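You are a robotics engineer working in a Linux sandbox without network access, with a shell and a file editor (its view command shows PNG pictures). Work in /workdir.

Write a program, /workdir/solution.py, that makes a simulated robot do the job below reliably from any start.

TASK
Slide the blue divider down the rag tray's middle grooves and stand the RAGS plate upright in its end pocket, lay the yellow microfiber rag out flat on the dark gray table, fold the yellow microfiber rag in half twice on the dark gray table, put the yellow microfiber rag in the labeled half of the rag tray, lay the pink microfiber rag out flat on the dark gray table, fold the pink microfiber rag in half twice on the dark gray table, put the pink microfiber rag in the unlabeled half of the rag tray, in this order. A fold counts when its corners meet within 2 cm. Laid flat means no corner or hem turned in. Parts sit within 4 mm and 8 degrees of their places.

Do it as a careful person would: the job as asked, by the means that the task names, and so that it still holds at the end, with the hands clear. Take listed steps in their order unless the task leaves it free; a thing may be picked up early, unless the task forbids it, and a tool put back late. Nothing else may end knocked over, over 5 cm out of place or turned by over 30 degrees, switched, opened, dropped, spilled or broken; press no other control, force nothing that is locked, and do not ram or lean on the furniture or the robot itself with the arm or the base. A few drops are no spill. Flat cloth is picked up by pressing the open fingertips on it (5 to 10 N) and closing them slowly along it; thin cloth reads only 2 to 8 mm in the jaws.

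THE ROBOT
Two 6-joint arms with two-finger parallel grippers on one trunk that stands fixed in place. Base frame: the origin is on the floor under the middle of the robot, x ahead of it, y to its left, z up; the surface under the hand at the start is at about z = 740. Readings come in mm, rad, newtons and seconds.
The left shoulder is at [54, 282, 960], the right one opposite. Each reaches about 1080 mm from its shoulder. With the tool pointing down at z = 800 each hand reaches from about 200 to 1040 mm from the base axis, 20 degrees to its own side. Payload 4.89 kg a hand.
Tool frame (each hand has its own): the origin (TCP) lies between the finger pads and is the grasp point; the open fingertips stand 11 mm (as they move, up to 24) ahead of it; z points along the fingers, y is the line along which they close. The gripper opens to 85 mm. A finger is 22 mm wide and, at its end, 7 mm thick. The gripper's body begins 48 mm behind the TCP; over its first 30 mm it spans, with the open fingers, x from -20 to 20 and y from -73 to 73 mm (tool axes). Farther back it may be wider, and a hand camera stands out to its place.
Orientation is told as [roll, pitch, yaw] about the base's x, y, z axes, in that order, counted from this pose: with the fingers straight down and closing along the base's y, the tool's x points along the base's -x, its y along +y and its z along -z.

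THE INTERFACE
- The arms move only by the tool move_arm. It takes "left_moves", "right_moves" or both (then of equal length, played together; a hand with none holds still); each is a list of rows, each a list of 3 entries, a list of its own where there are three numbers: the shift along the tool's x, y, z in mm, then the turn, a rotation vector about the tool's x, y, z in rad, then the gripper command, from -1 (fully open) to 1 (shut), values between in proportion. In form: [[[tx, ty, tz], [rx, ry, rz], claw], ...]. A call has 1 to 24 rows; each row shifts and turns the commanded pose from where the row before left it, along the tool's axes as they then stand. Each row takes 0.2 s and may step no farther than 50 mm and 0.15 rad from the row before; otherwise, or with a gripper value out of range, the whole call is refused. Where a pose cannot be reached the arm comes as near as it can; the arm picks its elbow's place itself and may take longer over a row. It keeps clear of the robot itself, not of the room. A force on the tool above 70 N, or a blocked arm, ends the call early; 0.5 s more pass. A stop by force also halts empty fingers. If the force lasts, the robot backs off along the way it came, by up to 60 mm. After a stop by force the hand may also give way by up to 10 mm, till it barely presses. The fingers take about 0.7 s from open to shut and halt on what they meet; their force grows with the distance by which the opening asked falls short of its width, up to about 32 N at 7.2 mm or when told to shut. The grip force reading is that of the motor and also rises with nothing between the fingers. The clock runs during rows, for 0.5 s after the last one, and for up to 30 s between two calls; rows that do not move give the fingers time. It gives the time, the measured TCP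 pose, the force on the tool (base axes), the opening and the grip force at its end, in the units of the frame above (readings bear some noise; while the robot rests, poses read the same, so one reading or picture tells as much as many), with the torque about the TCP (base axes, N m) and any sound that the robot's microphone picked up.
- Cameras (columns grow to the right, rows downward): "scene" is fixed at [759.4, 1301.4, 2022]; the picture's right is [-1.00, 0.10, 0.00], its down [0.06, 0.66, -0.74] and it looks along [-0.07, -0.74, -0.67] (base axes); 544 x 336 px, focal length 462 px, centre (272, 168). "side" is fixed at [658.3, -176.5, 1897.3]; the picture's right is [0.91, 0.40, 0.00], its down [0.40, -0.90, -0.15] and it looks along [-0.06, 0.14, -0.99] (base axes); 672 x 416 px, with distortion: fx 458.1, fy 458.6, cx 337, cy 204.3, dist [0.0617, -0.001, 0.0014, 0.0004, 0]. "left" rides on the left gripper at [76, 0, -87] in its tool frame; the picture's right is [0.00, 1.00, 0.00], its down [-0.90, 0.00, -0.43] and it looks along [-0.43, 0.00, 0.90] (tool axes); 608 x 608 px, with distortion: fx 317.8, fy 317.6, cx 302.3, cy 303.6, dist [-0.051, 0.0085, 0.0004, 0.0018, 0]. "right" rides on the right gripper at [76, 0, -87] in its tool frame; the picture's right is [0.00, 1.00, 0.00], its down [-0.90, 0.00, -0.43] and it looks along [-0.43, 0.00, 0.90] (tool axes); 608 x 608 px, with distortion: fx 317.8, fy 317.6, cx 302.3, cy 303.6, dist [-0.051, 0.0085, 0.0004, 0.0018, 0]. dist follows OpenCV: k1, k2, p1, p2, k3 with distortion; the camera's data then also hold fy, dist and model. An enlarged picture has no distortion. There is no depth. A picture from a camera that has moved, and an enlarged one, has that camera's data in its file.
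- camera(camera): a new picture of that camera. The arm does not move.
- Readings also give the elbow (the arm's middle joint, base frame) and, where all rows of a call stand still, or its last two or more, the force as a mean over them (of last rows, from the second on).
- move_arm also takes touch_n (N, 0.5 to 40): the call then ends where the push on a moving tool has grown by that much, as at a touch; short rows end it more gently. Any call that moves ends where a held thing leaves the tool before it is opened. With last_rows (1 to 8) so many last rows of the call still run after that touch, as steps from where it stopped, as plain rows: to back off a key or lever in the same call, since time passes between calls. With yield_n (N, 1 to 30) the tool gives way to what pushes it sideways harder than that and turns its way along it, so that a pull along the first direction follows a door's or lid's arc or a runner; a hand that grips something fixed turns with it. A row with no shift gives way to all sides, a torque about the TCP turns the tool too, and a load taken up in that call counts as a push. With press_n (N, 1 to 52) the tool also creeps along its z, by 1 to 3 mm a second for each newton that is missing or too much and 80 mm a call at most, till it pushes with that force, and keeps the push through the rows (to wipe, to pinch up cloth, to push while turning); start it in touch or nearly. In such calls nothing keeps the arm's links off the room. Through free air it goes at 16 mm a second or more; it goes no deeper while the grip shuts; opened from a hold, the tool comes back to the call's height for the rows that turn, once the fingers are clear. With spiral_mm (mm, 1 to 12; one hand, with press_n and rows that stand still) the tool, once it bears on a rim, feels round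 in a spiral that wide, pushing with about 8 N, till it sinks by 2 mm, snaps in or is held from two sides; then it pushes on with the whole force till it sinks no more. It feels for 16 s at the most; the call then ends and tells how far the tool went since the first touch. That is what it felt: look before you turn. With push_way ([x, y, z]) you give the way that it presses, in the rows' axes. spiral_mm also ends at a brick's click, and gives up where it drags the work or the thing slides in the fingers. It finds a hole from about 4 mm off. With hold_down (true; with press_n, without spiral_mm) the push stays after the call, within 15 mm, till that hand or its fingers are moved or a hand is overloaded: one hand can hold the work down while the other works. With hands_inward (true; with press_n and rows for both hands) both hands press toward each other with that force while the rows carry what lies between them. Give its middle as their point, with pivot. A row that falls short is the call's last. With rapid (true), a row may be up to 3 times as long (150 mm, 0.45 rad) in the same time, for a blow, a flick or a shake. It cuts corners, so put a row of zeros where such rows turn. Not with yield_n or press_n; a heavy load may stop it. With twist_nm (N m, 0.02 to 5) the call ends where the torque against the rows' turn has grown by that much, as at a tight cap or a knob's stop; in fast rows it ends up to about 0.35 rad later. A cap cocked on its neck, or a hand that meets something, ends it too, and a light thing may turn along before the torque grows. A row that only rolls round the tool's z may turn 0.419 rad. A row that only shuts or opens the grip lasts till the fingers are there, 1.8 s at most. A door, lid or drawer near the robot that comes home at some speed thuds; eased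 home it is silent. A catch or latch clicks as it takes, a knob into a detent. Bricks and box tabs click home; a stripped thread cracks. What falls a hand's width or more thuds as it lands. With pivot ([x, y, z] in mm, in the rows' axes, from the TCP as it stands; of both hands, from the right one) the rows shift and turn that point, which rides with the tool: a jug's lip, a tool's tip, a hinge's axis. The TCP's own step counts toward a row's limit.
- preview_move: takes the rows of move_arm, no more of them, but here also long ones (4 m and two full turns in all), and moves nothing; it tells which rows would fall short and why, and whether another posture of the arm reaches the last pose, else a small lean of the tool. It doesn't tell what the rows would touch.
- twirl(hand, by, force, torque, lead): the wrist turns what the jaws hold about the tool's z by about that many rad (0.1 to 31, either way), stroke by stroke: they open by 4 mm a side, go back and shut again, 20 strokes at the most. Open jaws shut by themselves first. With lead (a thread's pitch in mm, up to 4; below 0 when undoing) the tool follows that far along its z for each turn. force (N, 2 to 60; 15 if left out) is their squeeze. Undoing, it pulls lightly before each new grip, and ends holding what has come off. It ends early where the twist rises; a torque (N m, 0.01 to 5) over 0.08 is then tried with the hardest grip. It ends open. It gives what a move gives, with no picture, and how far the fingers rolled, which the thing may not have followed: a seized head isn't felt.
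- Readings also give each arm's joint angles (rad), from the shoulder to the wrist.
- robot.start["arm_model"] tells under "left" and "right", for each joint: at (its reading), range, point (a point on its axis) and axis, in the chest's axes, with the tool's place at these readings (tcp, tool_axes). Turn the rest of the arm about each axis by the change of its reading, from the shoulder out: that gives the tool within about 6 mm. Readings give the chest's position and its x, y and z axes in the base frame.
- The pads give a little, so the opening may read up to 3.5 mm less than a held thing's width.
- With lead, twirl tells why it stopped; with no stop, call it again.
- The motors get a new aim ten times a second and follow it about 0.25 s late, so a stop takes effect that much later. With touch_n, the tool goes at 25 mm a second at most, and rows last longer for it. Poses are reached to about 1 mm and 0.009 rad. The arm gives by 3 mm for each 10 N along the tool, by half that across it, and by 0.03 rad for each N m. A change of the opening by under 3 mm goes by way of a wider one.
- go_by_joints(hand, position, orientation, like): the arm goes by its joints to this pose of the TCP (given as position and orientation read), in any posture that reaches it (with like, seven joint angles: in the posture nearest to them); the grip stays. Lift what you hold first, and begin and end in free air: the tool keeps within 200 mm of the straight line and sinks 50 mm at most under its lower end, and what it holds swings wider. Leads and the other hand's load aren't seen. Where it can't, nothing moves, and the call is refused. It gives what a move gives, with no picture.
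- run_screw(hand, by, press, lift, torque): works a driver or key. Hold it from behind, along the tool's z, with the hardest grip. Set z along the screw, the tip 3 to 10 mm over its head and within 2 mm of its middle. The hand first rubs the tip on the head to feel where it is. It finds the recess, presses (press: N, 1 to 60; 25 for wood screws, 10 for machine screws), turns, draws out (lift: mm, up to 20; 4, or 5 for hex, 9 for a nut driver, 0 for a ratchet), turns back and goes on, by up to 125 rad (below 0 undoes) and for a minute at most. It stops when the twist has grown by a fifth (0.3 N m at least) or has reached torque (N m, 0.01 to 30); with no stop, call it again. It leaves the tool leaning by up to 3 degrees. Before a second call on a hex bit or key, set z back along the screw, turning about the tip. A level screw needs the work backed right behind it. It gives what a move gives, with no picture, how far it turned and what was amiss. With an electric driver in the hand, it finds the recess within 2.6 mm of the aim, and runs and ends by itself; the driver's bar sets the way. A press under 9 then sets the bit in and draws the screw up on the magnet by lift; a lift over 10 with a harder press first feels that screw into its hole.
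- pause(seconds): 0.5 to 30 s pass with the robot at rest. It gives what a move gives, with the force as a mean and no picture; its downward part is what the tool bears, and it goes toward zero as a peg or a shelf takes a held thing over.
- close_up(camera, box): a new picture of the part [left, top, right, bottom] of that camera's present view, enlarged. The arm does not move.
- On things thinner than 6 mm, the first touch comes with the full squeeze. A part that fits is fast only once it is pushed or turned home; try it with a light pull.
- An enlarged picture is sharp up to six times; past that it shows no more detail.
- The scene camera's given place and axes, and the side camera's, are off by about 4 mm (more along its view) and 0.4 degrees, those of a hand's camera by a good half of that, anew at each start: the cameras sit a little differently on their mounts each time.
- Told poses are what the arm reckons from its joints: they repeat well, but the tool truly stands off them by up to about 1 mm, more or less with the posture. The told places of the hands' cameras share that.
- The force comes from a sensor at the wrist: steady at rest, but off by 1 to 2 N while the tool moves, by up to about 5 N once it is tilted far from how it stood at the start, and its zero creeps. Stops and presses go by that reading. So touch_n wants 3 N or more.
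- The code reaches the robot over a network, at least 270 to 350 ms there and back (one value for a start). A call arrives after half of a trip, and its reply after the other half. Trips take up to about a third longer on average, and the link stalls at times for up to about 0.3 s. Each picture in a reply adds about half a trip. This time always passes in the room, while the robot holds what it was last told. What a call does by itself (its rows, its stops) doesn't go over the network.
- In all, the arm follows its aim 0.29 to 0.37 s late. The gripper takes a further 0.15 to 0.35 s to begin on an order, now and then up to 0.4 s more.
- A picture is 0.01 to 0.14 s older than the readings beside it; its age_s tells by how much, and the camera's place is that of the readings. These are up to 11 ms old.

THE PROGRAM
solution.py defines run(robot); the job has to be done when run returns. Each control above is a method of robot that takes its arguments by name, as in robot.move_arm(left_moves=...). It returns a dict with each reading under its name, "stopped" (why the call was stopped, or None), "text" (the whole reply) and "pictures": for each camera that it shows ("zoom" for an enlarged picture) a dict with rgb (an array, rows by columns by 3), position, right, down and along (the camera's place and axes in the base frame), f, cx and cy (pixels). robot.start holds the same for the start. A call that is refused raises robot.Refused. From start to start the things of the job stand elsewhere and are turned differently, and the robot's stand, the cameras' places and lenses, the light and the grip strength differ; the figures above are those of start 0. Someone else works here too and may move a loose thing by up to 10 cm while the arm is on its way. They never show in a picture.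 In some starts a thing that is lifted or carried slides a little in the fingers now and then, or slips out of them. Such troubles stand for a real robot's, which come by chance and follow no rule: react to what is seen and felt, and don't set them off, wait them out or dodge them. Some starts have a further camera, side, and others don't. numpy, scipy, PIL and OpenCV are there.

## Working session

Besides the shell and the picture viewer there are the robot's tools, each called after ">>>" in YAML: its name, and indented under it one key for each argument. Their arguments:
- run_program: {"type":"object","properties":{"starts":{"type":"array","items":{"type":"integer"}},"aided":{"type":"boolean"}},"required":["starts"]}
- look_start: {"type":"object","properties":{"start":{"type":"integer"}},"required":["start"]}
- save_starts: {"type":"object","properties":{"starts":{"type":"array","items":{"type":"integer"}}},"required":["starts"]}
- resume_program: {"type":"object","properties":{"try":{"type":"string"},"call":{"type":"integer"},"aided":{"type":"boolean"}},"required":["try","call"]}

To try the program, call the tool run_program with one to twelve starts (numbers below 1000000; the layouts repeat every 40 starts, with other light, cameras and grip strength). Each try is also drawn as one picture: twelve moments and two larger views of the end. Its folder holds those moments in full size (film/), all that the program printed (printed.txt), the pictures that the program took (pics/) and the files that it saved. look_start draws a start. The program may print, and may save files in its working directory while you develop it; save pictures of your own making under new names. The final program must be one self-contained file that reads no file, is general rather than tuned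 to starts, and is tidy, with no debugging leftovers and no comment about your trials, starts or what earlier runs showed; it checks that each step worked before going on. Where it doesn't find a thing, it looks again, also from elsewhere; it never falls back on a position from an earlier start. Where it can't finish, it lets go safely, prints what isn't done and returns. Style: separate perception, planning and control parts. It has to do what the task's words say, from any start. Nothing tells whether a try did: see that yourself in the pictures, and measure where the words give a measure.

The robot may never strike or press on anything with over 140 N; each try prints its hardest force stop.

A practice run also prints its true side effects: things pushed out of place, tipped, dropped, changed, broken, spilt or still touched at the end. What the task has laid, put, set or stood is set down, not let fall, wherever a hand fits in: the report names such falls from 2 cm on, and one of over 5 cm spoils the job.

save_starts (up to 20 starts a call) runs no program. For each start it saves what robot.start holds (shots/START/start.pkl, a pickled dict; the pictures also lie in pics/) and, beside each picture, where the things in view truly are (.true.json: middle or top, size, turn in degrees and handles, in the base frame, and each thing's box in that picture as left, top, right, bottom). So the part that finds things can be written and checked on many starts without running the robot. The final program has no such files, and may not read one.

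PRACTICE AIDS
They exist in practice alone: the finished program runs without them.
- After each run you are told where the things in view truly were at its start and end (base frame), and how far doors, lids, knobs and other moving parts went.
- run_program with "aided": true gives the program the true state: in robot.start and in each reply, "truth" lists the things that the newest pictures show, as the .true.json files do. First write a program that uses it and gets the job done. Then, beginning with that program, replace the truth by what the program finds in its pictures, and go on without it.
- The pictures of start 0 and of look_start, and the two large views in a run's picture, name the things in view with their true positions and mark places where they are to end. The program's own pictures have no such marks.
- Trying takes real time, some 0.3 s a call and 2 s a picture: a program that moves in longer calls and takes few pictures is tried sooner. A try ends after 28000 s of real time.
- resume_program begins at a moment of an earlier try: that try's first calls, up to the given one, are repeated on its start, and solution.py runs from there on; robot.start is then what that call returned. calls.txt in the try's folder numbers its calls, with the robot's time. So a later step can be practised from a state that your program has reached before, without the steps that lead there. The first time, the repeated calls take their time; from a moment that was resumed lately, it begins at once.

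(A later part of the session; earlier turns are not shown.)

View /workdir/v/a.png

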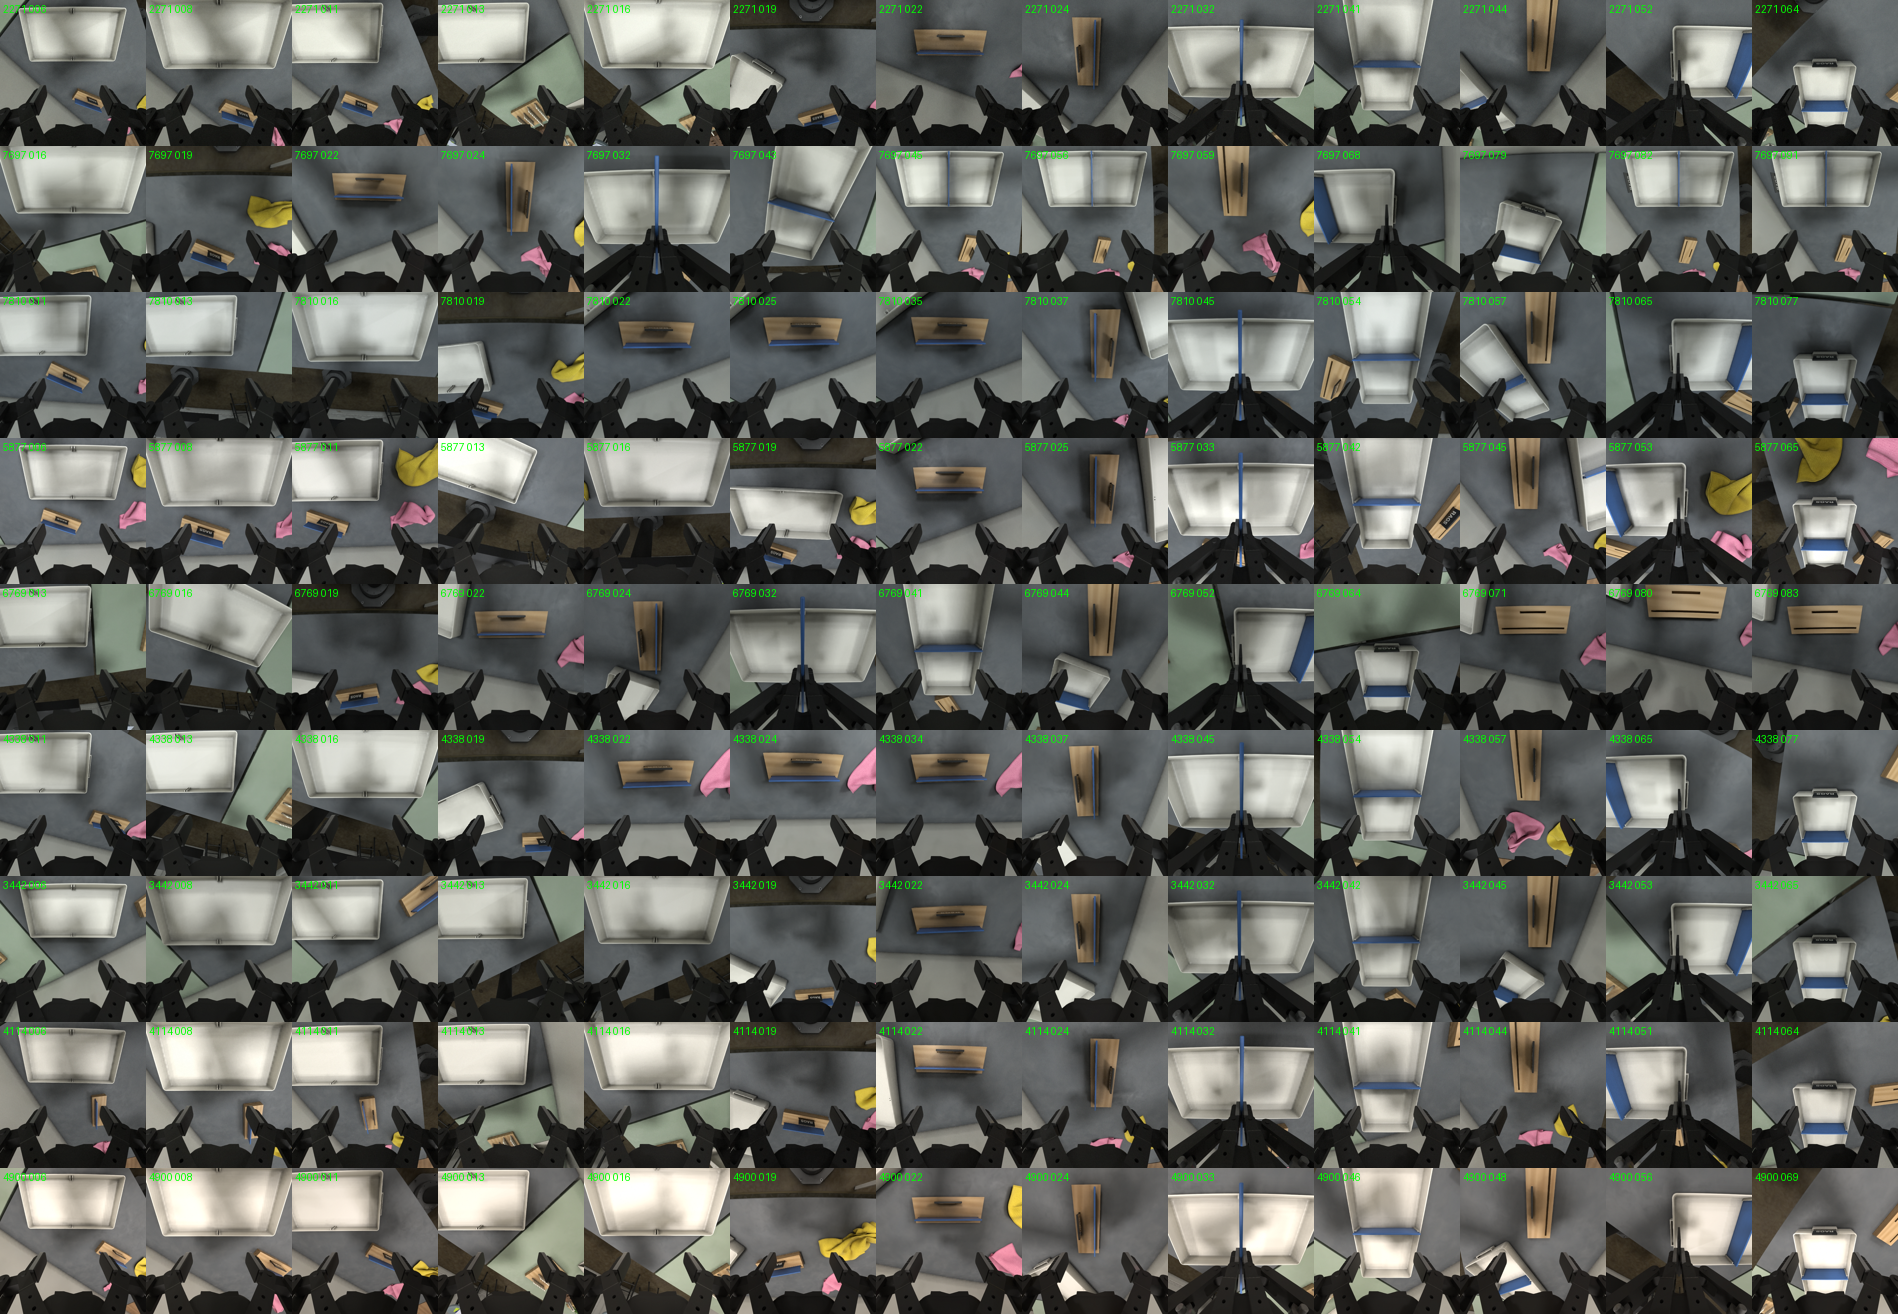

